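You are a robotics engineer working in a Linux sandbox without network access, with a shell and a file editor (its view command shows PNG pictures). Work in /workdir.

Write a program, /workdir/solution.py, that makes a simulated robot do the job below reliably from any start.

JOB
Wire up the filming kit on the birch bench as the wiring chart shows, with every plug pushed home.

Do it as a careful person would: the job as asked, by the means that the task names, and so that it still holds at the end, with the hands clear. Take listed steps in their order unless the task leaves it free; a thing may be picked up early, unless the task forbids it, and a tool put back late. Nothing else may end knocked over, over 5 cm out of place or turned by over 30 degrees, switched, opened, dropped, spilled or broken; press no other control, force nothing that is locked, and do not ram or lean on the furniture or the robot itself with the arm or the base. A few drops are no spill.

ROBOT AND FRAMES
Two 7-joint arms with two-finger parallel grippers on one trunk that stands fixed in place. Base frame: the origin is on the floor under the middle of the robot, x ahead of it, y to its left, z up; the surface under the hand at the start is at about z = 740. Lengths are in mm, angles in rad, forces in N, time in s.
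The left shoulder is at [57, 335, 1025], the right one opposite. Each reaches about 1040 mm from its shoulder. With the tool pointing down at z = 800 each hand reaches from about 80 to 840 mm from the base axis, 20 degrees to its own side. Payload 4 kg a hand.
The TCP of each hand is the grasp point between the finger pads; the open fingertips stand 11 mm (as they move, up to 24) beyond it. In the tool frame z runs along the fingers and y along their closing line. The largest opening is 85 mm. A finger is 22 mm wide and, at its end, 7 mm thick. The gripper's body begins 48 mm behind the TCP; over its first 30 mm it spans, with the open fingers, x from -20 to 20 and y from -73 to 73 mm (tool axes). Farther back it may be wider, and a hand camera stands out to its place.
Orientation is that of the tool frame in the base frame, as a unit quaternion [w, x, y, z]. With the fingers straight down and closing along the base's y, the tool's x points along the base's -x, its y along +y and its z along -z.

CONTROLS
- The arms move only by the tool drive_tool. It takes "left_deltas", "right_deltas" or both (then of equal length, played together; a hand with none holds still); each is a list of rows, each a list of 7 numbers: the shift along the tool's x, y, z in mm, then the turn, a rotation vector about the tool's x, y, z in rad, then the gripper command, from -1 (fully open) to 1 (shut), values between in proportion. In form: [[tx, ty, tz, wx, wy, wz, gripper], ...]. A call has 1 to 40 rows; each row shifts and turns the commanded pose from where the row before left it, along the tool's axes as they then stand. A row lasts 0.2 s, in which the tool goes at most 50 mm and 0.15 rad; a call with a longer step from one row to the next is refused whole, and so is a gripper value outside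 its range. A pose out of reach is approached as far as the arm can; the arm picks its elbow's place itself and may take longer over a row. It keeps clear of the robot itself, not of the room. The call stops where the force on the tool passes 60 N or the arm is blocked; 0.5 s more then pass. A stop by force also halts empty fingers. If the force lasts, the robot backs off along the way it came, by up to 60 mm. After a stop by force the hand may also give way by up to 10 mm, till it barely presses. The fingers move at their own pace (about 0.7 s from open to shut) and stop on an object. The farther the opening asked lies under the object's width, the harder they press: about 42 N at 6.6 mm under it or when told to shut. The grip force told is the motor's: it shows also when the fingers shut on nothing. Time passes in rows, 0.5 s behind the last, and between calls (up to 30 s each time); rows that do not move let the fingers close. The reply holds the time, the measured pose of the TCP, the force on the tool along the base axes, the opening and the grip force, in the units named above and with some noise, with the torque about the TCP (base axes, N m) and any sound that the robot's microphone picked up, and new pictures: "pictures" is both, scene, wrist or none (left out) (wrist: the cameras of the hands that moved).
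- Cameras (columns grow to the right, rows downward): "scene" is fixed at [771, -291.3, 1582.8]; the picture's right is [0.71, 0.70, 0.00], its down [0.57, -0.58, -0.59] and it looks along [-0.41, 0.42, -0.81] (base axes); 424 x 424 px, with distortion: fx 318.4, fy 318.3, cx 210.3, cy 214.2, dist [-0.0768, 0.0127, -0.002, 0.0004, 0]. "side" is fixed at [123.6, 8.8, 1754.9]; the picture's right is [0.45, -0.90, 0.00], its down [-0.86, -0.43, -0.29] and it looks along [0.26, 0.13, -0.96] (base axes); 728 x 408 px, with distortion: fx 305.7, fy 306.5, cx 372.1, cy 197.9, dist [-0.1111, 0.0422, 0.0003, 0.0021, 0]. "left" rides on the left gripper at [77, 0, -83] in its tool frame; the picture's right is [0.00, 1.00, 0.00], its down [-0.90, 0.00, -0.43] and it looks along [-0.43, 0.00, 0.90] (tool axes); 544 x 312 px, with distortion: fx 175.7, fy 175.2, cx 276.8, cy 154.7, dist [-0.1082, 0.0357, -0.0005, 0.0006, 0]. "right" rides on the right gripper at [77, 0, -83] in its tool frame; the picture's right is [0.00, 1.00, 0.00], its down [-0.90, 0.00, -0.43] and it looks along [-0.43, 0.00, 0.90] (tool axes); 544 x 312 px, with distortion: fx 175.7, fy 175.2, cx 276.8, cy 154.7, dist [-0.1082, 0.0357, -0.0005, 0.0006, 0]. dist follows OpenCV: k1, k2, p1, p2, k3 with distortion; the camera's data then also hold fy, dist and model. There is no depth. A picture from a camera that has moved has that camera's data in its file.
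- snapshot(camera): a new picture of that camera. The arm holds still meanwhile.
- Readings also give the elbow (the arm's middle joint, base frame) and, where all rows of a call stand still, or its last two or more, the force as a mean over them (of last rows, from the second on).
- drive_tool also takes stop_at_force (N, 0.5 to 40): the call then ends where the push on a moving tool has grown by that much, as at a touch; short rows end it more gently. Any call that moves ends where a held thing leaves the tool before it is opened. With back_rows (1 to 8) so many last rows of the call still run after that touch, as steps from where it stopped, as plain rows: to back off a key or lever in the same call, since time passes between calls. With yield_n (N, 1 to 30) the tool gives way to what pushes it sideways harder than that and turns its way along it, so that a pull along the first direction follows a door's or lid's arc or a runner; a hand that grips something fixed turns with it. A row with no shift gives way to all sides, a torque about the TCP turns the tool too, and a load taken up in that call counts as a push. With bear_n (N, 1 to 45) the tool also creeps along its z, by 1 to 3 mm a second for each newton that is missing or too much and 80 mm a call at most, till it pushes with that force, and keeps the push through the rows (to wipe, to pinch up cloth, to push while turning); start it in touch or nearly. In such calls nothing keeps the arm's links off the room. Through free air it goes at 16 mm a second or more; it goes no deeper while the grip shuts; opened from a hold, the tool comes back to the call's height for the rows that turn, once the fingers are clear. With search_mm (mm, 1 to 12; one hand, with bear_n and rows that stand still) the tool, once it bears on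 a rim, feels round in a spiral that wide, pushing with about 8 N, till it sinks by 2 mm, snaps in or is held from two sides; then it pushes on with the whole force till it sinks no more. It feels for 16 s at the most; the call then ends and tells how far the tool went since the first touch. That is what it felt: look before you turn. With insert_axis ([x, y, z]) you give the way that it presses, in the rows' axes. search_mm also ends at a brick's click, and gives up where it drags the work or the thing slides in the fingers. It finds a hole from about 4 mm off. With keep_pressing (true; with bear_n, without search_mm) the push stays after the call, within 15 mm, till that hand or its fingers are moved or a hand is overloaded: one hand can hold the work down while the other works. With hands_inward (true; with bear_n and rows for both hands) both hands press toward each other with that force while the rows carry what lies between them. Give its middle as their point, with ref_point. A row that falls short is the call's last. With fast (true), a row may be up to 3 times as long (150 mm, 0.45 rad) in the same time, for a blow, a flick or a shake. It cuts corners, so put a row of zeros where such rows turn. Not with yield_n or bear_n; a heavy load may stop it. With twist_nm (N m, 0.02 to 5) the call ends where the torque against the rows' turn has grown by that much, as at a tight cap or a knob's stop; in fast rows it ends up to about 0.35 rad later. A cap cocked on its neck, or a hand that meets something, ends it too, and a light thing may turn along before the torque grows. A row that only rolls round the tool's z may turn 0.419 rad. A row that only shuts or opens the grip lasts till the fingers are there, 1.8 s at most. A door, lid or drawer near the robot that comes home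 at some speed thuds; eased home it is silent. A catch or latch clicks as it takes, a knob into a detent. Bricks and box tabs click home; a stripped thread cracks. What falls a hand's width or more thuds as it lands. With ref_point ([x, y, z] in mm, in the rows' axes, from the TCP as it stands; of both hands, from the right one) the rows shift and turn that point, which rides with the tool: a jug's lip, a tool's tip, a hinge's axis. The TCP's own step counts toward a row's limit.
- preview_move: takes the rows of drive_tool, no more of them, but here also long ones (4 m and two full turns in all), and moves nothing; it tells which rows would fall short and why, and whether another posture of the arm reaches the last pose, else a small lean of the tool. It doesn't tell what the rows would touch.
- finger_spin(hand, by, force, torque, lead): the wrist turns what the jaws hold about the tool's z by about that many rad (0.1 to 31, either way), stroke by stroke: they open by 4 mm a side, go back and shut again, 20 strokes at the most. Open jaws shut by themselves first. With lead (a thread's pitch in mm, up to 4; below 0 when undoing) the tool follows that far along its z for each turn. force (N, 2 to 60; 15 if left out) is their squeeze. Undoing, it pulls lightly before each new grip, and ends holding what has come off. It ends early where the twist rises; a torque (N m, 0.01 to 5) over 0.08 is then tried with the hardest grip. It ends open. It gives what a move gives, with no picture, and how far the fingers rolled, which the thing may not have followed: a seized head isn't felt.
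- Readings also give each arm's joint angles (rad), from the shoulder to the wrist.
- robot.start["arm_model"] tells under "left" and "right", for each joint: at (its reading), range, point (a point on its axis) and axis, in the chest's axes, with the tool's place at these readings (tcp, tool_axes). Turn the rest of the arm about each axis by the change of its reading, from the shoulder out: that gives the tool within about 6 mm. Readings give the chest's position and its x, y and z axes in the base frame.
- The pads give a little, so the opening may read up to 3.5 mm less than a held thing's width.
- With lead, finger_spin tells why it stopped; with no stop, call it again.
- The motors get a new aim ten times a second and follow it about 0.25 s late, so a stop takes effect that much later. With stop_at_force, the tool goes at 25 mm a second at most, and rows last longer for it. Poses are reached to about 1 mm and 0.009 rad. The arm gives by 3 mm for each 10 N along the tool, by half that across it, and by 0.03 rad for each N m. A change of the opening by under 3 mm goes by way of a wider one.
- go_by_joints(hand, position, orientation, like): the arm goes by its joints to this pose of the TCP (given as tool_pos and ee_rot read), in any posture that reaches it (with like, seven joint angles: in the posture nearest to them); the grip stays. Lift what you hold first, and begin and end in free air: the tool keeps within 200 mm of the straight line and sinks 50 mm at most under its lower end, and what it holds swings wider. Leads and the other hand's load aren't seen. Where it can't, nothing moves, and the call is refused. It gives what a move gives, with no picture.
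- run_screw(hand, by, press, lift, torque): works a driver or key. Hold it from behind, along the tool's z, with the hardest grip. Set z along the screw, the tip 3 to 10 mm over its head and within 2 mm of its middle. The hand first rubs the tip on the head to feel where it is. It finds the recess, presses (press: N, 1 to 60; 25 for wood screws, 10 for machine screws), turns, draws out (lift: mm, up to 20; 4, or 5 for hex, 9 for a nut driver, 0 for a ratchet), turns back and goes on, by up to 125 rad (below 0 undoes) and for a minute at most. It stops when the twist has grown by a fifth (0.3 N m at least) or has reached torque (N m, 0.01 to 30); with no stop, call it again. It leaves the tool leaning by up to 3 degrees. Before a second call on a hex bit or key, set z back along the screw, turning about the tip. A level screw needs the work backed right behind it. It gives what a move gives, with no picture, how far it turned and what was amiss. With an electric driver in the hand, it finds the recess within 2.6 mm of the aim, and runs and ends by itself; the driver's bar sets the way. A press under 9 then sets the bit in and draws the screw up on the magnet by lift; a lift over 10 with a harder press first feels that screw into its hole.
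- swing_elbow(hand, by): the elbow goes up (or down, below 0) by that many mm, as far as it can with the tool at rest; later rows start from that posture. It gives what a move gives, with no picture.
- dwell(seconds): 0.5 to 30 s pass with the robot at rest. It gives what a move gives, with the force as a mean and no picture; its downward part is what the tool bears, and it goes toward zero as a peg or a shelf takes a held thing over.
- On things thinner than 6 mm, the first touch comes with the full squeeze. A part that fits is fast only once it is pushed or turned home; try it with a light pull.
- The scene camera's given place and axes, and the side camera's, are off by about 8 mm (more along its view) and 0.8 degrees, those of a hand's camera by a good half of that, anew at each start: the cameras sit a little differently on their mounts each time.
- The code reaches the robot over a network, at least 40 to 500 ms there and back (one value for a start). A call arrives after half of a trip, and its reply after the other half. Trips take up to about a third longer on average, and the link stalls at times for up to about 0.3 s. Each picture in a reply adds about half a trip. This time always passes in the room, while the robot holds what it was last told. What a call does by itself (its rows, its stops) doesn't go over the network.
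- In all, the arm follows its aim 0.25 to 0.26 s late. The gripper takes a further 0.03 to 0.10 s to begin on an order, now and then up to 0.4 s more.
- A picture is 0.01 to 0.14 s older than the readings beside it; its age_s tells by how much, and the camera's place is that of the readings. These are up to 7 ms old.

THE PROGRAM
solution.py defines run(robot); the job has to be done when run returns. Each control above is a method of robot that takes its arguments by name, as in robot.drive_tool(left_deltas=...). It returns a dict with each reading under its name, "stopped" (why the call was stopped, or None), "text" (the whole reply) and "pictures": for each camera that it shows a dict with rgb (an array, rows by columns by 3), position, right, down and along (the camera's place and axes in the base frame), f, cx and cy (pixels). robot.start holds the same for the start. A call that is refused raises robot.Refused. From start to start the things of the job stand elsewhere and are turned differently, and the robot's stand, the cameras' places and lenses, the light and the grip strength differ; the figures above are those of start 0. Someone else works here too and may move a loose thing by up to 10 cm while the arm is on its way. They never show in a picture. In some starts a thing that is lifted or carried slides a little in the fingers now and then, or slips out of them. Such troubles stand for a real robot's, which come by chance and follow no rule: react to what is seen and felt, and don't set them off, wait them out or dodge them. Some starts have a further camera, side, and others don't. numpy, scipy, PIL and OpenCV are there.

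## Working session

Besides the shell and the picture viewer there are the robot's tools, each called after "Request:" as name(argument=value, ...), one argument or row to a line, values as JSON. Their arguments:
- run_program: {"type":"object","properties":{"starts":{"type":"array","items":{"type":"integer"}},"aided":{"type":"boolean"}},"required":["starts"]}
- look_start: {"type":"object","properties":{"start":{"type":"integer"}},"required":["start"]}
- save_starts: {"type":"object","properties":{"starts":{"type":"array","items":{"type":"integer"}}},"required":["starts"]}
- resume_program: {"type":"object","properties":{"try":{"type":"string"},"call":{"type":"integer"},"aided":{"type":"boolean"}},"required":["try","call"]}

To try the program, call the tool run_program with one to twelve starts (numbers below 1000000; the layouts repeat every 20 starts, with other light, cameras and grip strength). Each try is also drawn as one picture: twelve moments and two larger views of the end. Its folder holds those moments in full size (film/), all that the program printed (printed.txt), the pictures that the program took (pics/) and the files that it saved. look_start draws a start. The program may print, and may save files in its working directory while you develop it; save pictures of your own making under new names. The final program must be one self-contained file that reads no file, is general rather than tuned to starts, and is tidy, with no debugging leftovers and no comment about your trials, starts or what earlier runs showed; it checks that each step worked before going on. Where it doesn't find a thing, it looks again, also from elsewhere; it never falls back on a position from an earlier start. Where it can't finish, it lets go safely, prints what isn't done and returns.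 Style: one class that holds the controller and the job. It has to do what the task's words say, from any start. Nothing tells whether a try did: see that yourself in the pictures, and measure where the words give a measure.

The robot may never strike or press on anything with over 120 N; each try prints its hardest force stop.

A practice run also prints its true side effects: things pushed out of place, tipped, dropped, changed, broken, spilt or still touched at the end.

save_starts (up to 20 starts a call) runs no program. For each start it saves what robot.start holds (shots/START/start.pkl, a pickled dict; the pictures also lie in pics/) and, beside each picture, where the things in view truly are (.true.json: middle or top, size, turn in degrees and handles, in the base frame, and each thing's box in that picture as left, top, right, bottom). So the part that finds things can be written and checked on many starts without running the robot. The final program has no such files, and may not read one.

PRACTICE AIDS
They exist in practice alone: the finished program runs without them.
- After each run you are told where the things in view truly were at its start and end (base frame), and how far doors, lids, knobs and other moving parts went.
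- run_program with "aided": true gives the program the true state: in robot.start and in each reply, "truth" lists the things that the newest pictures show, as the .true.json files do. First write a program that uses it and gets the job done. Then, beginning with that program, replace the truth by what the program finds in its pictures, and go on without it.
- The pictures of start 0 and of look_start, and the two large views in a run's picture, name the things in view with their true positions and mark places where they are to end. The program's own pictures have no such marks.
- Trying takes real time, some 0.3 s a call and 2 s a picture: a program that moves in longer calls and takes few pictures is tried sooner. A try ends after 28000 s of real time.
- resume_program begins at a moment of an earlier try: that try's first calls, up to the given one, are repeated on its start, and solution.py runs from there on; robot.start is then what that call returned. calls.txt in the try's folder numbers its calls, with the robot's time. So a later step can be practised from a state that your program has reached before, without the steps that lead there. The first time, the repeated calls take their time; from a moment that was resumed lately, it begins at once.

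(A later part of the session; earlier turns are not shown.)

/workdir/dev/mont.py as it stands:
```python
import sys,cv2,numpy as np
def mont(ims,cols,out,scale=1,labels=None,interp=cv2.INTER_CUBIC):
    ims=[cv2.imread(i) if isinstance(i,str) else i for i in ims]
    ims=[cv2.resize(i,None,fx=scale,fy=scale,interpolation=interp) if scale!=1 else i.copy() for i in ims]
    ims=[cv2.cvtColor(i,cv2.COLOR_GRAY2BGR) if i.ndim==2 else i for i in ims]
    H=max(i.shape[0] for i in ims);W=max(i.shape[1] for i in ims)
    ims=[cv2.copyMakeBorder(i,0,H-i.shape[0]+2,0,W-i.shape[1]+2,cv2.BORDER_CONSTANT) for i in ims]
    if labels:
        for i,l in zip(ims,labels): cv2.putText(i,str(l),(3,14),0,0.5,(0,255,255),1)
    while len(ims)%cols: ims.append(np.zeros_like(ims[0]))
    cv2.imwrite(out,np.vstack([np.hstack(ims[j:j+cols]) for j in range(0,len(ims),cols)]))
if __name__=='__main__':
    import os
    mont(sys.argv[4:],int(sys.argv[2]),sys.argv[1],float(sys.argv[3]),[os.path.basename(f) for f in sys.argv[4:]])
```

```bash
cd /workdir; sed -n 800,1200p dev/main.py; cat dev/tail.py
```

```text
                    cost += 5.0 * (apart[1] * (tails[start] - tails[other])[1] < 0)
                    cost += 2.0 * bool(places[goal].socket) * cramped[start] + 0.4 * cramped[other]
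                    yield cost, (start, goal), (goal, other) if end == 0 else (other, goal)

        move = cheapest_start((0, 1), choices, lambda at: all(has_arrived(places[k], stretch) for k in at))
        return move and (move, places[move[0]], places[move[1]])

    @staticmethod
    def name_of(plug):
        return plug.lead, round(plug.centre[1] / 40)

    def choose_arm(self, plug, goal):
        """The hand, its hold and the posture to change to (or None) that suit a move best; None if none can."""
        options = []
        for hand, lean in sorted(self.grips(plug) & self.grips(goal)):
            hold = hold_for(plug, lean)
            path = [hover_pose(plug, hold), hand_pose(plug, hold)] + ([] if plug.socket else carry_path(plug, goal, hold))
            path += [hand_pose(goal, hold), hover_pose(goal, hold)]
            station = self.station(hand, path[0])
            starts = [(None, self.angles(hand), self.pose(hand))]
            for posture, angles, pose in starts:
                end = self.rehearse(hand, angles, pose, path)
                if end:
                    change = 0.0 if posture is None else 0.15 + 0.03 * abs(posture - self.angles(hand)).max()
                    options.append((end[1] + 0.5 * lean + change, hand, hold, posture))
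                elif posture is None:
                    starts += [(each, each, station) for each in self.postures(hand, station, (1.5, 1.1, 0.6, 0.0, -0.6, -1.1))]
        return min(options, key=lambda option: option[0])[1:] if options else None

    def cable_pieces(self, plug):
        """Straight pieces of a plug's cable that lie clear of everything else, the nearest to the plug first."""
        own = blur(self.maps[plug.lead], 0.8) > 0.3
        crowded = cv2.dilate(cv2.medianBlur(np.max([self.maps[lead] for lead in CHART if lead != plug.lead], 0), 3), np.ones((25, 25)))
        cable, free = points(MAP_X[own], MAP_Y[own], 0.0), crowded[own] < 0.4
        for other in self.plugs[plug.lead]:
            free &= np.linalg.norm(cable - other.centre, axis=1) > (110 if other.socket else 38)
        places = cable[free]
        while len(places):
            place = places[np.argmin(np.linalg.norm(places - plug.centre, axis=1))]
            places = places[np.linalg.norm(places - place, axis=1) > 14]
            near = cable[np.linalg.norm(cable - place, axis=1) < 18, :2]
            if len(near) > 25:
                spread, directions = np.linalg.eigh(np.cov(near.T))
                x, y = directions[:, 1] * np.copysign(1, directions[0, 1])
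                if spread[1] > 8 * spread[0]:
                    yield plug_at(plug.lead, *near.mean(0), np.arctan2(y, x), CABLE)

    # ---- Handling plugs

    @staticmethod
    def fit_fingers(view, plug, lean):
        """The hold that keeps the hand off the kit and the fingertips off cables beside the plug."""
        leads = np.max([(view.colours if lead == plug.lead else view.cables)[lead] for lead in CHART], 0)
        options = []
        for back, room in product((3.0, 0.0, 6.0, 9.0), (7.0, 4.0)):
            along, out = np.mgrid[-FINGER_HALF - 2:FINGER_HALF + 2.1, 2.5:room + 10.1]
            tips = np.concatenate([points(along + 8 * lean - back, side * (out + plug.size.wide / 2), up - plug.size.high / 2)
                                   for side, up in product((1, -1), (2.0, 9.0))]) @ rotation(UP * plug.yaw).T + plug.centre
            covered = 0.0 if plug.socket else sample(leads, project(view, tips)).clip(0.4).mean() - 0.4
            hold = hold_for(plug, lean, 5.0 if covered > 0.006 or plug.size.high > 15 else 1.2, back, room)
            if room_to_kit(plug, hold) > 1:
                options.append((40 * covered + abs(back - 3) / 20 + (7 - room) / 10, hold))
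        if not options:
            raise RuntimeError(f"the {plug.lead} plug lies too near the kit")
        return min(options, key=lambda option: option[0])[1]

    def hover(self, plug, hand, hold, posture):
        self.make_room_for(hand)
        if posture is not None and not self.go_by_joints(hand, self.station(hand, hover_pose(plug, hold)), posture):
            raise RuntimeError(f"the {hand} arm could not change its posture")
        self.go(hand, [hover_pose(plug, hold)])

    def reach_around(self, hand, plug, hold):
        """Feels its way down around a plug or a piece of cable.

        Where a neighbour is in their way, the fingers come down ahead or behind and shove it aside.
        """
        for shift in (0.0, 18.0, 38.0, -38.0):
            landing = copy(plug)
            landing.centre = plug.centre + shift * rotation(UP * plug.yaw)[:, 0]
            if shift and room_to_kit(landing, hold) < 1:
                continue
            self.go(hand, [hand_pose(landing, hold, 40), hand_pose(landing, hold, 15)], step=5.0, within=0.7, stop_at_force=8.0)
            self.drive({hand: [hand_pose(landing, hold)]}, step=4.0, stop_at_force=7.0)
            if self.pose(hand)[0][2] < hand_pose(landing, hold, 3.0)[0][2]:
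                if shift:
                    self.drive({hand: [hand_pose(plug, hold)]}, step=4.0, stop_at_force=7.0)
                return
        raise RuntimeError(f"something is in the way beside the {plug.lead} lead")

    def take(self, hand, plug, hold):
        self.set_opening(hand, hold.opening)
        self.reach_around(hand, plug, hold)
        self.set_opening(hand, 0)
        if abs(self.state[hand + "_opening"] - plug.size.wide) > 2.5:
            self.set_opening(hand, hold.opening)
            raise RuntimeError(f"the fingers missed the {plug.lead} lead")
        hold.offset = (self.pose(hand)[0] - plug.centre) @ rotation(UP * plug.yaw) * [1, 0, 1]
        self.held = Record(hand=hand, plug=plug, hold=hold)

    def grasp(self, plug, hand, hold, posture):
        """Looks at a plug from close by and takes hold of its body."""
        self.hover(plug, hand, hold, posture)
        view = self.look_at_leads(hand)
        found = self.find_close(view, plug)
        self.take(hand, found, self.fit_fingers(view, found, hold.lean))

    def still_holds(self):
        return self.held and self.state[self.held.hand + "_opening"] > self.held.plug.size.wide / 2

    def held_plug(self):
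        """Where the held plug is, by the hand's pose."""
        place, axes = self.pose(self.held.hand)
        plug = plug_at(self.held.plug.lead, 0.0, 0.0, np.arctan2(-axes[0, 1], axes[1, 1]), self.held.plug.size)
        plug.centre = place - rotation(UP * plug.yaw) @ self.held.hold.offset
        return plug

    def release(self):
        hand, lean = self.held.hand, self.held.hold.lean
        self.set_opening(hand, self.held.plug.size.wide + 11)
        self.held = None
        place, axes = self.pose(hand)
        self.go(hand, [(place + UP * 30 - AHEAD * 10, axes)], step=15.0, within=15.0)
        self.set_opening(hand, 50)
        self.go(hand, [(place + UP * 70 - AHEAD * (15 + 40 * lean), axes)], step=15.0)

    def lay_down(self, spot):
        self.drive({self.held.hand: [hand_pose(spot, self.held.hold, 0.3)]}, step=4.0, stop_at_force=5.0)
        self.release()

    def nearest_spot(self):
        """The free spot nearest to the held plug that its hand can reach."""
        plug = self.held_plug()
        spots = [spot.centre for spot in self.free_spots(plug.lead) if (self.held.hand, self.held.hold.lean) in self.grips(spot)]
        x, y, _ = min(spots or [plug.centre * [0, 1, 0] - 85 * AHEAD], key=lambda spot: np.linalg.norm(spot - plug.centre))
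        return plug_at(plug.lead, x, y, 0.0, plug.size)

    def tip_over(self):
        """Lays flat a plug that was standing on its narrow side: leans it far over and draws the fingers off."""
        hand, hold, plug, spot = self.held.hand, self.held.hold, self.held_plug(), self.nearest_spot()
        place, axes = hand_pose(spot, hold)
        self.tips[plug.lead] += 1
        for side in (1, -1):
            roll = rotation(AHEAD * 0.8 * side * (-1) ** self.tips[plug.lead])
            low = spot.centre + UP * 4 + roll @ (place - spot.centre)
            path = [hand_pose(plug, hold, 40), hand_pose(spot, hold, 40), (low + UP * 30, roll @ axes), (low, roll @ axes)]
            if self.rehearse(hand, self.angles(hand), self.pose(hand), path):
                self.go(hand, path[:-1], step=20.0)
                self.drive({hand: path[-1:]}, step=4.0, stop_at_force=4.0)
                self.set_opening(hand, plug.size.wide + 6)
                self.held = None
                self.go(hand, [(low - 25 * roll @ axes[:, 2], roll @ axes), (place + UP * 70, axes)], step=8.0)
                return
        raise RuntimeError(f"the {plug.lead} plug could not be tipped over")

    def push(self, force, rows, rock=0.0, **options):
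        """Presses the held plug toward the row, its tail sinking by the angle rock.

        Tells whether it snapped and how far it is from home.
        """
        hand = self.held.hand
        place, axes = self.pose(hand)
        if rock:
            options["ref_point"] = (([0.0, place[1], SOCKET_HEIGHT] - place) @ axes).tolist()
        deltas = [[0.0, 0.0, 0.0, 0.0, -rock / rows, 0.0, self.grip[hand]]] * rows
        self.command("drive_tool", **{hand + "_deltas": deltas}, bear_n=force, insert_axis=(AHEAD @ axes).tolist(), **options)
        return self.heard("snap"), -HALF_BODY - self.held_plug().centre[0]

    def insert(self, goal):
        """Feels the held plug into its socket and lets go only once it has snapped home.

        A plug that sticks half way may have been gripped tail up, so it is rocked level.
        """
        self.go(self.held.hand, [hand_pose(goal, self.held.hold, 0, goal.size.nose + 4)], step=5.0, within=0.6)
        snapped, gap = self.push(18.0, 3, search_mm=4.0)
        if gap > 0.5 if snapped else gap < goal.size.nose - 2:
            for rock in (0.0, 0.1, 0.1, 0.1, 0.1):
                snapped |= self.push(20.0, 6, rock)[0]
                if snapped:
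                    break
        if not snapped:
            raise RuntimeError(f"the {goal.lead} plug did not snap into {goal.socket}")
        self.filled.add(goal.socket)
        self.home.add(goal.socket)
        self.release()

    def carry(self, plug, goal, arm):
        """Takes a plug to a spot on the bench or into a socket."""
        self.misses[self.name_of(plug)] += 1
        self.grasp(plug, *arm)
        self.misses[self.name_of(plug)] -= 1
        if self.held.plug.size is not plug.size:
            return self.tip_over()
        self.go(self.held.hand, carry_path(self.held.plug, goal, self.held.hold), step=25.0)
        if not self.still_holds():
            raise RuntimeError(f"the {plug.lead} plug slipped out of the fingers")
        if goal.socket:
            self.insert(goal)
        else:
            self.lay_down(goal)

    def tug(self, plug):
        """Draws a plug that is hidden or can't be gripped onto the open bench by its cable."""
        self.misses[self.name_of(plug)] = 1
        for piece in self.cable_pieces(plug):
            onward = (piece.centre - plug.centre) * [1, 1, 0]
            x, y, _ = piece.centre + 45 * onward / np.linalg.norm(onward) - 30 * AHEAD
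            goal = plug_at(plug.lead, np.clip(x, -280, -75), np.clip(y, WAITING[0][0], WAITING[-1][1]), piece.yaw / 2, CABLE)
            arm = self.misses[self.name_of(piece)] < 1 and self.choose_arm(piece, goal)
            if arm:
                self.misses[self.name_of(piece)] += 1
                hand, hold = arm[0], hold_for(piece, arm[1].lean, 0.0, 0.0, 9.0)
                self.hover(piece, *arm)
                self.take(hand, piece, hold)
                self.drive({hand: [hand_pose(piece, hold, 12)]}, step=6.0)
                self.drive({hand: [hand_pose(goal, hold, 12)]}, step=4.0, stop_at_force=4.0)
                here = self.held_plug()
                self.lay_down(plug_at(plug.lead, *here.centre[:2], here.yaw, CABLE))
                return
        self.misses.clear()
        raise RuntimeError(f"the {plug.lead} cable can't be gripped anywhere")

    def unhook(self, upper, lower):
        """Frees two leads that are hooked round each other: lifts the end that lies on top into the other's loop."""
        self.unhooked[upper] += 1
        middle = np.mean([plug.centre[1] for plug in self.plugs[lower]])
        plug = min(self.plugs[upper], key=lambda plug: abs(plug.centre[1] - middle))
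        for goal in sorted(self.free_spots(upper), key=lambda spot: abs(spot.centre[1] - middle))[:3]:
            if arm := self.choose_arm(plug, goal):
                return self.carry(plug, goal, arm)

    def begin_task(self):
        """Takes up a lead that is half plugged in, else unhooks leads, else chooses among the loose ones."""
        self.task = None
        loose = [lead for lead, plugs in self.plugs.items() if not all(plug.socket for plug in plugs)]
        for lead in loose:
            if any(plug.socket for plug in self.plugs[lead]):
                self.task = lead, None
                return
        layers = self.find_layers(loose)
        for (upper, lower), x in layers.items():
            if x > layers.get((lower, upper), np.inf) + 10 and self.unhooked[upper] < 3:
                return self.unhook(upper, lower)
        self.task = self.choose_task(loose, layers)
        self.waits[self.task[0]] += bool(self.task[1])

    def move_plug(self):
        """Makes the next move of the task at hand."""
        lead, stretch = self.task
        waiting = [plug for plug in self.plugs[lead] if not has_arrived(plug, stretch)]
        stuck = [plug for plug in waiting if not plug.seen or self.misses[self.name_of(plug)] > 1 or not self.grips(plug)]
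        barred = set()
        while not stuck and len(barred) < 25 and (choice := self.choose_move(lead, stretch, barred)):
            move, plug, goal = choice
            barred.add(move)
            if arm := self.choose_arm(plug, goal):
                return self.carry(plug, goal, arm)
        if stuck or not stretch:
            return self.tug((stuck or waiting)[0])
        self.hopeless.add(self.task)
        self.task = None

    def press_home(self, plug):
        """Takes hold of a plug that sits in its socket and pushes it home."""
        arm = self.choose_arm(plug, plug)
        if not arm:
            raise RuntimeError(f"no hand reaches {plug.socket}")
        self.grasp(plug, *arm)
        snapped, gap = self.push(24.0, 8)
        if gap > 2.0 and not snapped:
            raise RuntimeError(f"the {plug.lead} plug is stuck in {plug.socket}")
        self.home.add(plug.socket)
        self.release()

    def recover(self):
        """Lays down what is still held, on the nearest free spot, and lifts low hands clear."""
        if self.still_holds():
            hand, hold, plug = self.held.hand, self.held.hold, self.held_plug()
            if plug.centre[0] > -45 and plug.centre[2] > 20:
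                self.drive({hand: [hand_pose(plug, hold, 0, 25)]}, step=6.0)
                plug = self.held_plug()
            spot = self.nearest_spot()
            self.drive({hand: [hand_pose(plug, hold, max(55 - plug.centre[2], 0)), hand_pose(spot, hold, 50), hand_pose(spot, hold, 25)]}, step=20.0)
            self.lay_down(spot)
        self.held = self.task = None
        for hand in HANDS:
            place, axes = self.pose(hand)
            if self.grip[hand] > 0.9:
                self.set_opening(hand, 30)
            if place[2] < 90:
                self.drive({hand: [(place + UP * (95 - place[2]), axes)]}, step=15.0)

    # ---- The job

    def work(self):
        """Does one step of the job and tells whether it is done."""
        if not self.plugs:
            self.measure_row()
        self.survey()
        plugs = [plug for lead in CHART for plug in self.plugs[lead]]
        unsure = [plug for plug in plugs if plug.socket not in self.home]
        if not all(plug.socket for plug in plugs):
            if not self.task or all(has_arrived(plug, self.task[1]) for plug in self.plugs[self.task[0]]):
                self.begin_task()
            if self.task:
                self.move_plug()
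        elif unsure:
            self.press_home(unsure[0])
        return not unsure

    def run(self):
        failures = (RuntimeError, self.robot.Refused)
        setbacks = 0
        for _ in range(MOST_STEPS):
            try:
                if self.work():
                    print("All four leads are plugged in as the chart shows.")
                    return
                setbacks = 0
            except failures as setback:
                print(f"Setback: {setback}.")
                with suppress(*failures):
                    self.recover()
                setbacks += 1
                if setbacks == MOST_SETBACKS_IN_A_ROW:
                    break
        for lead, sockets in CHART.items():
            for socket in sorted(set(sockets) - self.home):
                print(f"Not done: the {lead} lead is not home in {socket}.")


def run(robot):
    Wiring(robot).run()


# ---------------- dev recording
import pickle, time, traceback
PRESET = []
class Recorder:
    def __init__(s, robot):
        s.r = robot; s.start = robot.start; s.Refused = robot.Refused; s.log = [('start', {}, dict(robot.start))]; s.f = open('log.txt', 'w'); s.clock = 0
    def note(s, *a):
        print(f'[{len(s.log)-1} {s.clock:.0f}s]', *a, file=s.f, flush=True)
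    def __getattr__(s, name):
        def call(**kw):
            try: rep = getattr(s.r, name)(**kw)
            except s.Refused as e:
                s.log.append((name, kw, str(e))); s.note('REFUSED', name, e); raise
            s.log.append((name, kw, dict(rep))); s.clock = rep.get('clock', s.clock)
            ex = [l for l in rep['text'].split('\n') if not l.startswith(('left_', 'right_', 'chest', 'left j', 'right j', 'clock', 'stops so far'))]
            if name == 'go_by_joints' or (ex and name != 'snapshot'): s.note('   ', name, {k: v for k, v in kw.items() if k in ('hand', 'bear_n', 'stop_at_force')}, ex)
            return rep
        return call
def brief(v):
    if isinstance(v, Record):
        if hasattr(v, 'rgb'): return 'view'
        if hasattr(v, 'centre'): return f"<{v.lead} {v.centre[0]:.1f},{v.centre[1]:.1f} {np.degrees(v.yaw):.0f}d{' ' + v.socket if v.socket else ''}" + ''.join(f' {k}={getattr(v, k):.2f}' for k in ('score', 'misfit') if hasattr(v, k)) + '>'
        return '{' + ' '.join(f'{k}={brief(x)}' for k, x in vars(v).items()) + '}'
    if isinstance(v, np.ndarray): return str(np.round(v, 2).tolist()) if v.size < 10 else 'arr'
    if isinstance(v, (list, tuple)): return '(' + ' '.join(map(brief, v)) + ')'
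    if isinstance(v, float): return f'{v:.2f}'
    return str(v)
def traced(w, rec):
    def wrap(name, after=None):
        f = getattr(w, name)
        def g(*a, **k):
            try: out = f(*a, **k)
            except RuntimeError as e:
                if name == 'work': rec.note('SETBACK', e)
                raise
            if name != 'work': rec.note(name, brief(out), after(*a) if after else '')
            return out
        setattr(w, name, g)
    for n in 'work choose_task choose_move choose_arm find_close fit_outline fit_fingers push find_layers unhook guess_plug tug tip_over nearest_spot'.split(): wrap(n)
    wrap('calibrate', lambda v: brief(w.frame) + brief(w.mounts['left']) + brief(w.mounts['right']))
    wrap('survey', lambda: ' '.join(brief(p) for ps in w.plugs.values() for p in ps if not p.socket))
    wrap('take', lambda h, *a: f"open {w.state[h + '_opening']} F {w.state[h + '_ft_force']} " + brief(w.held.hold))
    return w
def run(robot):
    rec = Recorder(robot)
    try:
        if 'arm_model' not in rec.start: rec.start = dict(rec.start, arm_model=pickle.load(open('/workdir/shots/0/start.pkl', 'rb'))['arm_model'])
        w = Wiring(rec); w.filled = set(PRESET); w.home = set(PRESET)
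        if PRESET: rec.note('resumed', list(robot.start))
        traced(w, rec).run()
    except Exception:
        rec.note(traceback.format_exc()); print(traceback.format_exc()[-600:])
    finally: pickle.dump(rec.log, open('log.pkl', 'wb'))
```

Request:
run_program(
  starts=[53,73,41,42,43,44,45,46,47,48],
)

```text
start 53: the program ran to its end; ended at 948 s after 459 calls; force stops 0; side effects: none; picture: runs/020_start53/film.png
truly, at the start (base frame, mm): red lead middle [379.0, 331.0, 743.0]; red plug middle [489.0, 403.0, 746.0], turned -82.0 degrees; red plug middle [499.0, 291.0, 746.0], turned -78.0 degrees; white lead middle [377.0, 248.0, 743.0]; white plug middle [507.0, 245.0, 746.0], turned -116.0 degrees; white plug middle [451.0, 148.0, 746.0], turned -116.0 degrees; blue lead middle [436.0, -24.0, 743.0]; blue plug middle [529.0, 62.0, 746.0], turned -74.0 degrees; blue plug middle [561.0, -46.0, 746.0], turned -74.0 degrees; yellow lead middle [500.0, -149.0, 742.0]; yellow plug middle [615.0, -97.0, 745.0], turned -92.0 degrees; yellow plug middle [612.0, -209.0, 745.0], turned -92.0 degrees
truly, at the end (base frame, mm): red lead middle [538.0, 138.0, 756.0]; red plug middle [652.0, 204.0, 770.0], turned -90.0 degrees; red plug middle [652.0, 75.0, 770.0], turned -90.0 degrees; white lead middle [537.0, -126.0, 756.0]; white plug middle [649.0, -73.0, 771.0], turned -90.0 degrees; white plug middle [650.0, -175.0, 770.0], turned -90.0 degrees; blue lead middle [537.0, 333.0, 757.0]; blue plug middle [649.0, 383.0, 771.0], turned -90.0 degrees; blue plug middle [649.0, 288.0, 771.0], turned -90.0 degrees; yellow lead middle [541.0, 72.0, 756.0]; yellow plug middle [649.0, 162.0, 771.0], turned -90.0 degrees;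 yellow plug middle [649.0, -17.0, 771.0], turned -90.0 degrees; wiring chart middle [937.0, 152.0, 978.0], turned -91.0 degrees
All four leads are plugged in as the chart shows.

start 73: the program ran to its end; ended at 933 s after 515 calls; force stops 0; side effects: none; picture: runs/020_start73/film.png
truly, at the start (base frame, mm): red lead middle [379.0, 331.0, 743.0]; red plug middle [489.0, 404.0, 746.0], turned -82.0 degrees; red plug middle [499.0, 291.0, 746.0], turned -78.0 degrees; white lead middle [377.0, 248.0, 743.0]; white plug middle [507.0, 246.0, 746.0], turned -116.0 degrees; white plug middle [451.0, 148.0, 746.0], turned -116.0 degrees; blue lead middle [436.0, -23.0, 743.0]; blue plug middle [529.0, 62.0, 746.0], turned -74.0 degrees; blue plug middle [561.0, -46.0, 746.0], turned -74.0 degrees; yellow lead middle [501.0, -149.0, 742.0]; yellow plug middle [616.0, -96.0, 745.0], turned -92.0 degrees; yellow plug middle [613.0, -208.0, 745.0], turned -92.0 degrees
truly, at the end (base frame, mm): red lead middle [537.0, 137.0, 757.0]; red plug middle [652.0, 204.0, 770.0], turned -90.0 degrees; red plug middle [652.0, 75.0, 770.0], turned -90.0 degrees; white lead middle [537.0, -126.0, 756.0]; white plug middle [650.0, -73.0, 771.0], turned -90.0 degrees; white plug middle [650.0, -175.0, 771.0], turned -90.0 degrees; blue lead middle [537.0, 333.0, 757.0]; blue plug middle [649.0, 383.0, 771.0], turned -90.0 degrees; blue plug middle [649.0, 288.0, 771.0], turned -90.0 degrees; yellow lead middle [541.0, 73.0, 755.0]; yellow plug middle [649.0, 162.0, 770.0], turned -89.0 degrees; yellow plug middle [649.0, -17.0, 770.0], turned -91.0 degrees; wiring chart middle [937.0, 153.0, 978.0], turned -91.0 degrees
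Setback: the red plug did not snap into camera MIC.
All four leads are plugged in as the chart shows.

start 41: the program ran to its end; ended at 1197 s after 568 calls; force stops 0; side effects: none; picture: runs/020_start41/film.png
truly, at the start (base frame, mm): red lead middle [246.0, 267.0, 741.0]; red plug middle [373.0, 289.0, 746.0], turned -106.0 degrees; red plug middle [342.0, 181.0, 746.0], turned -106.0 degrees; white lead middle [421.0, 7.0, 744.0]; white plug middle [547.0, 21.0, 748.0], turned -110.0 degrees; white plug middle [509.0, -85.0, 746.0], turned -110.0 degrees; blue lead middle [307.0, -165.0, 743.0]; blue plug middle [414.0, -98.0, 746.0], turned -84.0 degrees; blue plug middle [425.0, -210.0, 746.0], turned -84.0 degrees; yellow lead middle [396.0, -388.0, 742.0]; yellow plug middle [488.0, -300.0, 745.0], turned -73.0 degrees; yellow plug middle [521.0, -407.0, 745.0], turned -73.0 degrees; wiring chart middle [841.0, 6.0, 978.0], turned -91.0 degrees
truly, at the end (base frame, mm): red lead middle [438.0, -12.0, 755.0]; red plug middle [552.0, 54.0, 770.0], turned -90.0 degrees; red plug middle [552.0, -75.0, 770.0], turned -90.0 degrees; white lead middle [437.0, -271.0, 756.0]; white plug middle [550.0, -223.0, 770.0], turned -90.0 degrees; white plug middle [550.0, -325.0, 771.0], turned -90.0 degrees; blue lead middle [437.0, 184.0, 756.0]; blue plug middle [549.0, 233.0, 771.0], turned -90.0 degrees; blue plug middle [549.0, 138.0, 770.0], turned -90.0 degrees; yellow lead middle [441.0, -78.0, 756.0]; yellow plug middle [549.0, 12.0, 770.0], turned -90.0 degrees; yellow plug middle [550.0, -167.0, 770.0], turned -90.0 degrees; wiring chart middle [841.0, 6.0, 978.0], turned -91.0 degrees
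All four leads are plugged in as the chart shows.

start 42: the program ran to its end; ended at 985 s after 552 calls; force stops 0; side effects: none; picture: runs/020_start42/film.png
truly, at the start (base frame, mm): red lead middle [489.0, 268.0, 743.0]; red plug middle [615.0, 297.0, 746.0], turned -103.0 degrees; red plug middle [590.0, 188.0, 746.0], turned -103.0 degrees; white lead middle [443.0, 128.0, 743.0]; white plug middle [567.0, 104.0, 746.0], turned -127.0 degrees; white plug middle [500.0, 14.0, 746.0], turned -127.0 degrees; blue lead middle [471.0, -82.0, 743.0]; blue plug middle [593.0, -47.0, 746.0], turned -100.0 degrees; blue plug middle [573.0, -157.0, 746.0], turned -100.0 degrees; yellow lead middle [444.0, -242.0, 742.0]; yellow plug middle [570.0, -230.0, 745.0], turned -111.0 degrees; yellow plug middle [531.0, -335.0, 745.0], turned -111.0 degrees
truly, at the end (base frame, mm): red lead middle [538.0, -11.0, 755.0]; red plug middle [652.0, 54.0, 770.0], turned -90.0 degrees; red plug middle [652.0, -75.0, 770.0], turned -90.0 degrees; white lead middle [537.0, -271.0, 756.0]; white plug middle [650.0, -223.0, 771.0], turned -90.0 degrees; white plug middle [650.0, -325.0, 771.0], turned -90.0 degrees; blue lead middle [537.0, 184.0, 757.0]; blue plug middle [649.0, 233.0, 771.0], turned -90.0 degrees; blue plug middle [649.0, 138.0, 771.0], turned -90.0 degrees; yellow lead middle [541.0, -76.0, 758.0]; yellow plug middle [649.0, 12.0, 771.0], turned -90.0 degrees; yellow plug middle [649.0, -167.0, 771.0], turned -90.0 degrees; wiring chart middle [934.0, 20.0, 978.0], turned -90.0 degrees
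All four leads are plugged in as the chart shows.

start 43: the program ran to its end; ended at 833 s after 463 calls; force stops 0; side effects: none; picture: runs/020_start43/film.png
truly, at the start (base frame, mm): red lead middle [388.0, 306.0, 740.0]; red plug middle [501.0, 368.0, 746.0], turned -87.0 degrees; red plug middle [507.0, 256.0, 746.0], turned -87.0 degrees; white lead middle [534.0, 69.0, 743.0]; white plug middle [646.0, 123.0, 746.0], turned -89.0 degrees; white plug middle [649.0, 11.0, 746.0], turned -89.0 degrees; blue lead middle [550.0, -17.0, 744.0]; blue plug middle [647.0, 65.0, 746.0], turned -76.0 degrees; blue plug middle [673.0, -44.0, 746.0], turned -77.0 degrees; yellow lead middle [554.0, -284.0, 742.0]; yellow plug middle [628.0, -182.0, 745.0], turned -62.0 degrees; yellow plug middle [681.0, -280.0, 745.0], turned -62.0 degrees
truly, at the end (base frame, mm): red lead middle [588.0, 89.0, 755.0]; red plug middle [702.0, 154.0, 770.0], turned -90.0 degrees; red plug middle [702.0, 25.0, 770.0], turned -90.0 degrees; white lead middle [587.0, -171.0, 756.0]; white plug middle [700.0, -123.0, 770.0], turned -90.0 degrees; white plug middle [700.0, -225.0, 771.0], turned -90.0 degrees; blue lead middle [587.0, 283.0, 756.0]; blue plug middle [699.0, 333.0, 770.0], turned -90.0 degrees; blue plug middle [699.0, 238.0, 771.0], turned -90.0 degrees; yellow lead middle [591.0, 24.0, 759.0]; yellow plug middle [699.0, 112.0, 771.0], turned -90.0 degrees; yellow plug middle [699.0, -67.0, 771.0], turned -90.0 degrees; wiring chart middle [994.0, 125.0, 978.0], turned -90.0 degrees
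All four leads are plugged in as the chart shows.

start 44: the program ran to its end; ended at 1038 s after 599 calls; force stops 0; side effects: none; picture: runs/020_start44/film.png
truly, at the start (base frame, mm): red lead middle [361.0, 234.0, 743.0]; red plug middle [489.0, 239.0, 746.0], turned -113.0 degrees; red plug middle [445.0, 136.0, 746.0], turned -113.0 degrees; white lead middle [247.0, 77.0, 743.0]; white plug middle [370.0, 108.0, 746.0], turned -102.0 degrees; white plug middle [347.0, -1.0, 746.0], turned -102.0 degrees; blue lead middle [372.0, -23.0, 743.0]; blue plug middle [498.0, -19.0, 746.0], turned -115.0 degrees; blue plug middle [453.0, -120.0, 746.0], turned -114.0 degrees; yellow lead middle [273.0, -257.0, 742.0]; yellow plug middle [398.0, -234.0, 745.0], turned -106.0 degrees; yellow plug middle [367.0, -342.0, 745.0], turned -106.0 degrees; wiring chart middle [787.0, 27.0, 978.0], turned -88.0 degrees
truly, at the end (base frame, mm): red lead middle [388.0, -10.0, 755.0]; red plug middle [502.0, 54.0, 770.0], turned -90.0 degrees; red plug middle [502.0, -75.0, 770.0], turned -90.0 degrees; white lead middle [387.0, -271.0, 755.0]; white plug middle [500.0, -223.0, 770.0], turned -90.0 degrees; white plug middle [500.0, -325.0, 771.0], turned -90.0 degrees; blue lead middle [387.0, 183.0, 757.0]; blue plug middle [499.0, 233.0, 771.0], turned -90.0 degrees; blue plug middle [499.0, 138.0, 771.0], turned -90.0 degrees; yellow lead middle [391.0, -76.0, 758.0]; yellow plug middle [499.0, 12.0, 770.0], turned -90.0 degrees; yellow plug middle [499.0, -167.0, 771.0], turned -90.0 degrees; wiring chart middle [787.0, 27.0, 978.0], turned -88.0 degrees
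Setback: the red plug did not snap into mic OUT.
Setback: the left hand was stopped on its way.
All four leads are plugged in as the chart shows.

start 45: the program ran to its end; ended at 936 s after 510 calls; force stops 0; side effects: none; picture: runs/020_start45/film.png
truly, at the start (base frame, mm): red lead middle [347.0, 231.0, 743.0]; red plug middle [474.0, 254.0, 746.0], turned -105.0 degrees; red plug middle [444.0, 146.0, 746.0], turned -105.0 degrees; white lead middle [278.0, -122.0, 743.0]; white plug middle [379.0, -62.0, 746.0], turned -93.0 degrees; white plug middle [404.0, -174.0, 746.0], turned -87.0 degrees; blue lead middle [294.0, -124.0, 745.0]; blue plug middle [420.0, -132.0, 746.0], turned -122.0 degrees; blue plug middle [364.0, -230.0, 746.0], turned -117.0 degrees; yellow lead middle [316.0, -365.0, 742.0]; yellow plug middle [439.0, -335.0, 745.0], turned -102.0 degrees; yellow plug middle [415.0, -445.0, 745.0], turned -102.0 degrees; wiring chart middle [790.0, -31.0, 978.0], turned -89.0 degrees
truly, at the end (base frame, mm): red lead middle [388.0, -61.0, 755.0]; red plug middle [502.0, 4.0, 770.0], turned -90.0 degrees; red plug middle [502.0, -125.0, 770.0], turned -90.0 degrees; white lead middle [387.0, -321.0, 755.0]; white plug middle [500.0, -273.0, 770.0], turned -90.0 degrees; white plug middle [500.0, -375.0, 770.0], turned -90.0 degrees; blue lead middle [387.0, 133.0, 757.0]; blue plug middle [499.0, 183.0, 770.0], turned -90.0 degrees; blue plug middle [499.0, 88.0, 771.0], turned -90.0 degrees; yellow lead middle [391.0, -127.0, 758.0]; yellow plug middle [499.0, -38.0, 771.0], turned -90.0 degrees; yellow plug middle [499.0, -217.0, 771.0], turned -90.0 degrees; wiring chart middle [790.0, -31.0,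 978.0], turned -89.0 degrees
All four leads are plugged in as the chart shows.

start 46: the program ran to its end; ended at 718 s after 450 calls; force stops 0; side effects: none; picture: runs/020_start46/film.png
truly, at the start (base frame, mm): red lead middle [480.0, 226.0, 743.0]; red plug middle [592.0, 290.0, 746.0], turned -86.0 degrees; red plug middle [600.0, 178.0, 746.0], turned -86.0 degrees; white lead middle [438.0, 46.0, 743.0]; white plug middle [562.0, 73.0, 746.0], turned -104.0 degrees; white plug middle [535.0, -36.0, 746.0], turned -104.0 degrees; blue lead middle [567.0, -124.0, 743.0]; blue plug middle [689.0, -93.0, 746.0], turned -102.0 degrees; blue plug middle [666.0, -202.0, 746.0], turned -102.0 degrees; yellow lead middle [470.0, -265.0, 742.0]; yellow plug middle [587.0, -216.0, 745.0], turned -93.0 degrees; yellow plug middle [580.0, -328.0, 745.0], turned -93.0 degrees
truly, at the end (base frame, mm): red lead middle [588.0, -12.0, 755.0]; red plug middle [702.0, 54.0, 770.0], turned -90.0 degrees; red plug middle [702.0, -75.0, 770.0], turned -90.0 degrees; white lead middle [587.0, -271.0, 757.0]; white plug middle [700.0, -223.0, 771.0], turned -90.0 degrees; white plug middle [700.0, -325.0, 770.0], turned -90.0 degrees; blue lead middle [587.0, 188.0, 756.0]; blue plug middle [699.0, 233.0, 770.0], turned -90.0 degrees; blue plug middle [699.0, 138.0, 771.0], turned -90.0 degrees; yellow lead middle [591.0, -76.0, 758.0]; yellow plug middle [699.0, 12.0, 771.0], turned -90.0 degrees; yellow plug middle [699.0, -167.0, 771.0], turned -90.0 degrees; wiring chart middle [994.0, 6.0, 978.0], turned -91.0 degrees
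All four leads are plugged in as the chart shows.

start 47: the program ran to its end; ended at 938 s after 503 calls; force stops 0; side effects: none; picture: runs/020_start47/film.png
truly, at the start (base frame, mm): red lead middle [417.0, 393.0, 743.0]; red plug middle [545.0, 387.0, 746.0], turned -118.0 degrees; red plug middle [492.0, 288.0, 746.0], turned -118.0 degrees; white lead middle [400.0, 189.0, 743.0]; white plug middle [513.0, 247.0, 746.0], turned -89.0 degrees; white plug middle [515.0, 135.0, 746.0], turned -89.0 degrees; blue lead middle [345.0, 12.0, 743.0]; blue plug middle [468.0, 41.0, 746.0], turned -103.0 degrees; blue plug middle [443.0, -68.0, 746.0], turned -103.0 degrees; yellow lead middle [363.0, -177.0, 742.0]; yellow plug middle [483.0, -137.0, 745.0], turned -98.0 degrees; yellow plug middle [468.0, -248.0, 745.0], turned -98.0 degrees; wiring chart middle [832.0, 101.0, 978.0], turned -91.0 degrees
truly, at the end (base frame, mm): red lead middle [438.0, 88.0, 755.0]; red plug middle [552.0, 154.0, 770.0], turned -90.0 degrees; red plug middle [552.0, 25.0, 770.0], turned -90.0 degrees; white lead middle [437.0, -173.0, 756.0]; white plug middle [550.0, -123.0, 771.0], turned -90.0 degrees; white plug middle [549.0, -225.0, 771.0], turned -90.0 degrees; blue lead middle [437.0, 282.0, 757.0]; blue plug middle [549.0, 333.0, 771.0], turned -90.0 degrees; blue plug middle [549.0, 238.0, 771.0], turned -90.0 degrees; yellow lead middle [441.0, 22.0, 758.0]; yellow plug middle [549.0, 112.0, 771.0], turned -90.0 degrees; yellow plug middle [549.0, -67.0, 771.0], turned -90.0 degrees; wiring chart middle [832.0, 101.0, 978.0], turned -91.0 degrees
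All four leads are plugged in as the chart shows.

start 48: the program ran to its end; ended at 972 s after 491 calls; force stops 0; side effects: none; picture: runs/020_start48/film.png
truly, at the start (base frame, mm): red lead middle [450.0, 278.0, 743.0]; red plug middle [579.0, 282.0, 746.0], turned -114.0 degrees; red plug middle [533.0, 180.0, 746.0], turned -114.0 degrees; white lead middle [401.0, 52.0, 743.0]; white plug middle [523.0, 87.0, 746.0], turned -101.0 degrees; white plug middle [503.0, -25.0, 746.0], turned -100.0 degrees; blue lead middle [494.0, -46.0, 743.0]; blue plug middle [621.0, -50.0, 746.0], turned -118.0 degrees; blue plug middle [568.0, -149.0, 746.0], turned -118.0 degrees; yellow lead middle [437.0, -322.0, 742.0]; yellow plug middle [547.0, -260.0, 745.0], turned -86.0 degrees; yellow plug middle [554.0, -371.0, 745.0], turned -86.0 degrees
truly, at the end (base frame, mm): red lead middle [538.0, -12.0, 754.0]; red plug middle [652.0, 54.0, 770.0], turned -90.0 degrees; red plug middle [652.0, -75.0, 770.0], turned -90.0 degrees; white lead middle [537.0, -271.0, 756.0]; white plug middle [649.0, -223.0, 771.0], turned -90.0 degrees; white plug middle [650.0, -325.0, 770.0], turned -90.0 degrees; blue lead middle [537.0, 184.0, 757.0]; blue plug middle [649.0, 233.0, 771.0], turned -90.0 degrees; blue plug middle [649.0, 138.0, 771.0], turned -90.0 degrees; yellow lead middle [541.0, -77.0, 758.0]; yellow plug middle [649.0, 12.0, 771.0], turned -90.0 degrees; yellow plug middle [649.0, -166.0, 771.0], turned -90.0 degrees; wiring chart middle [933.0, 13.0, 978.0], turned -91.0 degrees
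All four leads are plugged in as the chart shows.
```

```bash
cd /workdir; grep -n -B14 -A8 SETBACK runs/020_start44/log.txt | cut -c1-330
```

```text
151-[368 614s] survey None <red -79.5,328.5 -10d score=0.92> <red -79.5,403.5 -10d score=0.92> <white -85.5,-151.5 -10d score=0.91> <white -82.5,-73.5 -10d score=0.89> <yellow -84.0,6.0 0d score=0.89> <yellow -115.5,90.0 0d score=0.85>
152-[368 614s] choose_move ((0 18) <red -79.5,328.5 -10d score=0.92> <red -15.0,250.2 0d mic OUT>) 
153-[368 614s] choose_arm (left {lean=0.15 offset=[-5.39, 0.0, 20.57] opening=26.00} None) 
154-[371 620s] fit_outline 0.07 
155-[371 620s] find_close <red -82.6,330.3 -7d score=0.95> 
156-[371 620s] fit_fingers {lean=0.15 offset=[-5.39, 0.0, 20.57] opening=26.00} 
157-[375 627s] take None open 12.1 F [0.4, -0.9, -0.2] {lean=0.15 offset=[-4.22, 0.0, 20.14] opening=26.00}
158-[378 638s]     drive_tool {'bear_n': 18.0} ['the left tool went since the first touch: [8.6, 11.6, 0.5]', 'stopped in row 3 (left hand): the held thing left the tool; the commanded pose is now the measured one']
159-[378 638s] push (False 1.35) 
160-[379 640s] push (False -5.85) 
161-[380 642s] push (False -4.05) 
162-[381 644s] push (False -1.75) 
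163-[382 646s] push (False 0.25) 
164-[383 648s] push (False 1.75) 
165:[383 648s] SETBACK the red plug did not snap into mic OUT
166-[388 654s] survey None <red -25.5,250.5 -10d score=0.94> <red -75.0,405.0 10d score=0.92> <white -82.5,-73.5 -10d score=0.89> <white -84.0,-151.5 -10d score=0.88> <yellow -84.0,6.0 0d score=0.89> <yellow -115.5,90.0 0d score=0.86>
167-[388 654s] find_layers {} 
168-[388 654s] choose_task (red None) 
169-[388 654s] choose_move ((0 6) <red -25.5,250.5 -10d score=0.94> <red -85.0,205.0 0d>) 
170-[388 654s] choose_arm (left {lean=0.15 offset=[-5.39, 0.0, 20.57] opening=26.00} None) 
171-[391 660s] fit_outline 0.06 
172-[391 660s] find_close <red -30.3,251.5 -10d score=0.99> 
173-[391 660s] fit_fingers {lean=0.15 offset=[-5.39, 0.0, 20.57] opening=26.00} 
--
212-[474 795s] fit_outline 0.29 
213-[474 795s] find_close <yellow -82.8,9.1 -26d score=0.96> 
214-[474 795s] fit_fingers {lean=0.00 offset=[-3.0, 0.0, 20.2] opening=31.00} 
215-[481 805s] take None open 17.1 F [-0.7, -0.2, -0.4] {lean=0.00 offset=[-3.64, 0.0, 19.84] opening=31.00}
216-[489 820s]     go_by_joints {'hand': 'right'} []
217-[492 822s] survey None <white -85.5,-151.5 -10d score=0.92> <white -81.0,-73.5 -10d score=0.88> <yellow -82.5,81.0 0d score=0.90> <yellow -81.0,204.0 10d score=0.87>
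218-[492 822s] choose_move ((1 19) <yellow -81.0,204.0 10d score=0.87> <yellow -15.0,337.4 0d camera POWER>) 
219-[492 822s] choose_arm (left {lean=0.15 offset=[-5.39, 0.0, 21.57] opening=31.00} None) 
220-[495 830s] fit_outline 0.07 
221-[495 830s] fit_outline 0.19 
222-[495 830s] find_close <yellow -82.8,203.6 13d score=0.97> 
223-[495 830s] fit_fingers {lean=0.15 offset=[-5.39, 0.0, 21.57] opening=31.00} 
224-[502 840s] take None open 17.0 F [0.8, 0.6, 1.2] {lean=0.15 offset=[-5.92, 0.0, 21.94] opening=31.00}
225-[503 843s]     drive_tool {} ['heard: thud', 'stopped in row 10 (left hand): the held thing left the tool; the commanded pose is now the measured one']
226:[503 843s] SETBACK the left hand was stopped on its way
227-[507 846s] survey None <white -82.5,-73.5 -10d score=0.92> <white -84.0,-151.5 -10d score=0.88> <yellow -81.0,207.0 0d score=0.90> <yellow -82.5,81.0 0d score=0.88>
228-[507 846s] find_layers {} 
229-[507 846s] choose_task (yellow None) 
230-[507 846s] choose_move ((0 19) <yellow -81.0,207.0 0d score=0.90> <yellow -15.0,337.4 0d camera POWER>) 
231-[507 846s] choose_arm (left {lean=0.15 offset=[-5.39, 0.0, 21.57] opening=31.00} None) 
232-[510 852s] fit_outline 0.07 
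233-[510 852s] fit_outline 0.19 
234-[510 852s] find_close <yellow -81.8,207.7 4d score=0.98> 
```

```bash
cd /workdir; grep -n -B12 -A4 SETBACK runs/020_start73/log.txt | cut -c1-330; cat dev/lg.py; cat dev/calls.py
```

```text
187-[417 763s] choose_arm (left {lean=0.15 offset=[-5.39, 0.0, 20.57] opening=26.00} None) 
188-[420 769s] fit_outline 0.07 
189-[420 769s] find_close <red -83.7,499.9 44d score=0.96> 
190-[420 769s] fit_fingers {lean=0.15 offset=[-5.39, 0.0, 20.57] opening=26.00} 
191-[426 779s] take None open 12.2 F [1.3, 0.0, 0.9] {lean=0.15 offset=[-5.33, 0.0, 20.16] opening=26.00}
192-[432 794s]     drive_tool {'bear_n': 18.0} ['the left tool went since the first touch: [8.3, 0.8, -2.0]', 'stopped in row 3 (left hand): it sank and bears again, or is held from two sides; the commanded pose is now the measured one']
193-[432 794s] push (False 6.62) 
194-[433 796s] push (False 6.12) 
195-[434 798s] push (False 7.72) 
196-[435 800s] push (False 9.02) 
197-[436 802s] push (False 10.52) 
198-[437 804s] push (False 11.32) 
199:[437 804s] SETBACK the red plug did not snap into camera MIC
200-[437 804s] nearest_spot <red -60.0,430.0 0d> 
201-[439 809s]     drive_tool {'stop_at_force': 5.0} ["stopped in row 7 (left hand): the force on the tool changed by as much as was asked; the commanded pose now lies on the row's line, as far along as the tool got"]
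202-[446 818s] survey None <red -49.5,432.0 20d score=0.95> <blue -82.5,655.5 10d score=0.98> <blue -81.0,732.0 10d score=0.96>
203-[446 818s] choose_move ((1 19) <red -49.5,432.0 20d score=0.95> <red -15.0,379.3 0d camera MIC>) 
import pickle, numpy as np, cv2, sys
sys.path.insert(0,'/workdir/dev')
from mont import mont
def load(run): return pickle.load(open(f'/workdir/runs/{run}/log.pkl','rb'))
def bgr(p): return np.ascontiguousarray(np.array(p["rgb"])[...,::-1])
def snaps(log):
    out=[]
    last=None
    for i,(n,kw,r) in enumerate(log):
        if n=='snapshot': out.append((i,kw['camera'],r['pictures'][kw['camera']],last))
        elif isinstance(r,dict): last=r
    return out
import importlib
import main
from main import *
class Replay:
    class Refused(Exception): pass
    def __init__(s,log): s.log=log; s.start=log[0][2]; s.k=1
    def snapshot(s,camera): r=s.log[s.k][2]; s.k+=1; return r
def wiring(run):
    log=load(run); rb=Replay(log); w=Wiring(rb)
    ks=[i for i,(n,_,_) in enumerate(log) if n=='snapshot']
    views=[]
    for k in ks[:8]:
        rb.k=k; views.append(w.look(log[k][1]['camera']))
    for _,fr in sorted(map(w.match_row,views[:2]),key=lambda m:-m[0]):
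        w.set_frame(fr)
        if max(w.calibrate(views[:2]))>=8: break
    w.calibrate(views); w.wall=WALL
    def at(k):
        rb.k=k; return w.look_at_leads(log[k][1]['camera'])
    at(ks[8]); at(ks[9])
    w.at=at; w.log=log; w.ks=ks
    return w
def show(maps): return (np.dstack(list(maps.values()))@np.array([[0,0,255],[255,255,255],[255,80,0],[0,255,255]])+20).clip(0,255).astype(np.uint8)
def ortho(view,x0,x1,y0,y1,step=1.0,z=4.0):
    x,y=np.mgrid[x1:x0:-step,y1:y0:-step]
    return sample(view.rgb,project(view,points(x,y,z)))[...,::-1].clip(0,255).astype(np.uint8)
def restore(w,k,filled=()):
    """state after the survey that ends at call k"""
    w.filled=set(filled or SOCKETS); w.home=set(w.filled)
    ks=[k]
    while w.log[ks[0]-1][0]=='snapshot': ks.insert(0,ks[0]-1)
    w.state=w.log[ks[0]-1][2]
    w.read_views([w.at(j) for j in ks])
import sys; sys.path.insert(0,'/workdir/dev')
from lg import *
run=sys.argv[1]; log=load(run)
for k in range(int(sys.argv[2]),int(sys.argv[3])+1):
    n,kw,r=log[k]
    if isinstance(r,str): print(k,n,'REFUSED',r); continue
    if n=='snapshot': print(k,n,kw); continue
    hands=[h for h in HANDS if h+'_deltas' in kw or kw.get('hand')==h]
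    ex=[l[:200] for l in r['text'].split('\n') if not l.startswith(('left_','right_','chest','left j','right j','clock','stops so'))]
    for h in hands:
        d=np.array(kw.get(h+'_deltas',[[0]*7]))
        print(k,n[:5],h[0],len(d),'sum',np.round(d[:,:3].sum(0)).tolist(),'->',r[h+'_tool_pos'],'q',np.round(r[h+'_joint angles'],2).tolist(),'F',r[h+'_ft_force'],'o',r[h+'_opening'],ex)
```

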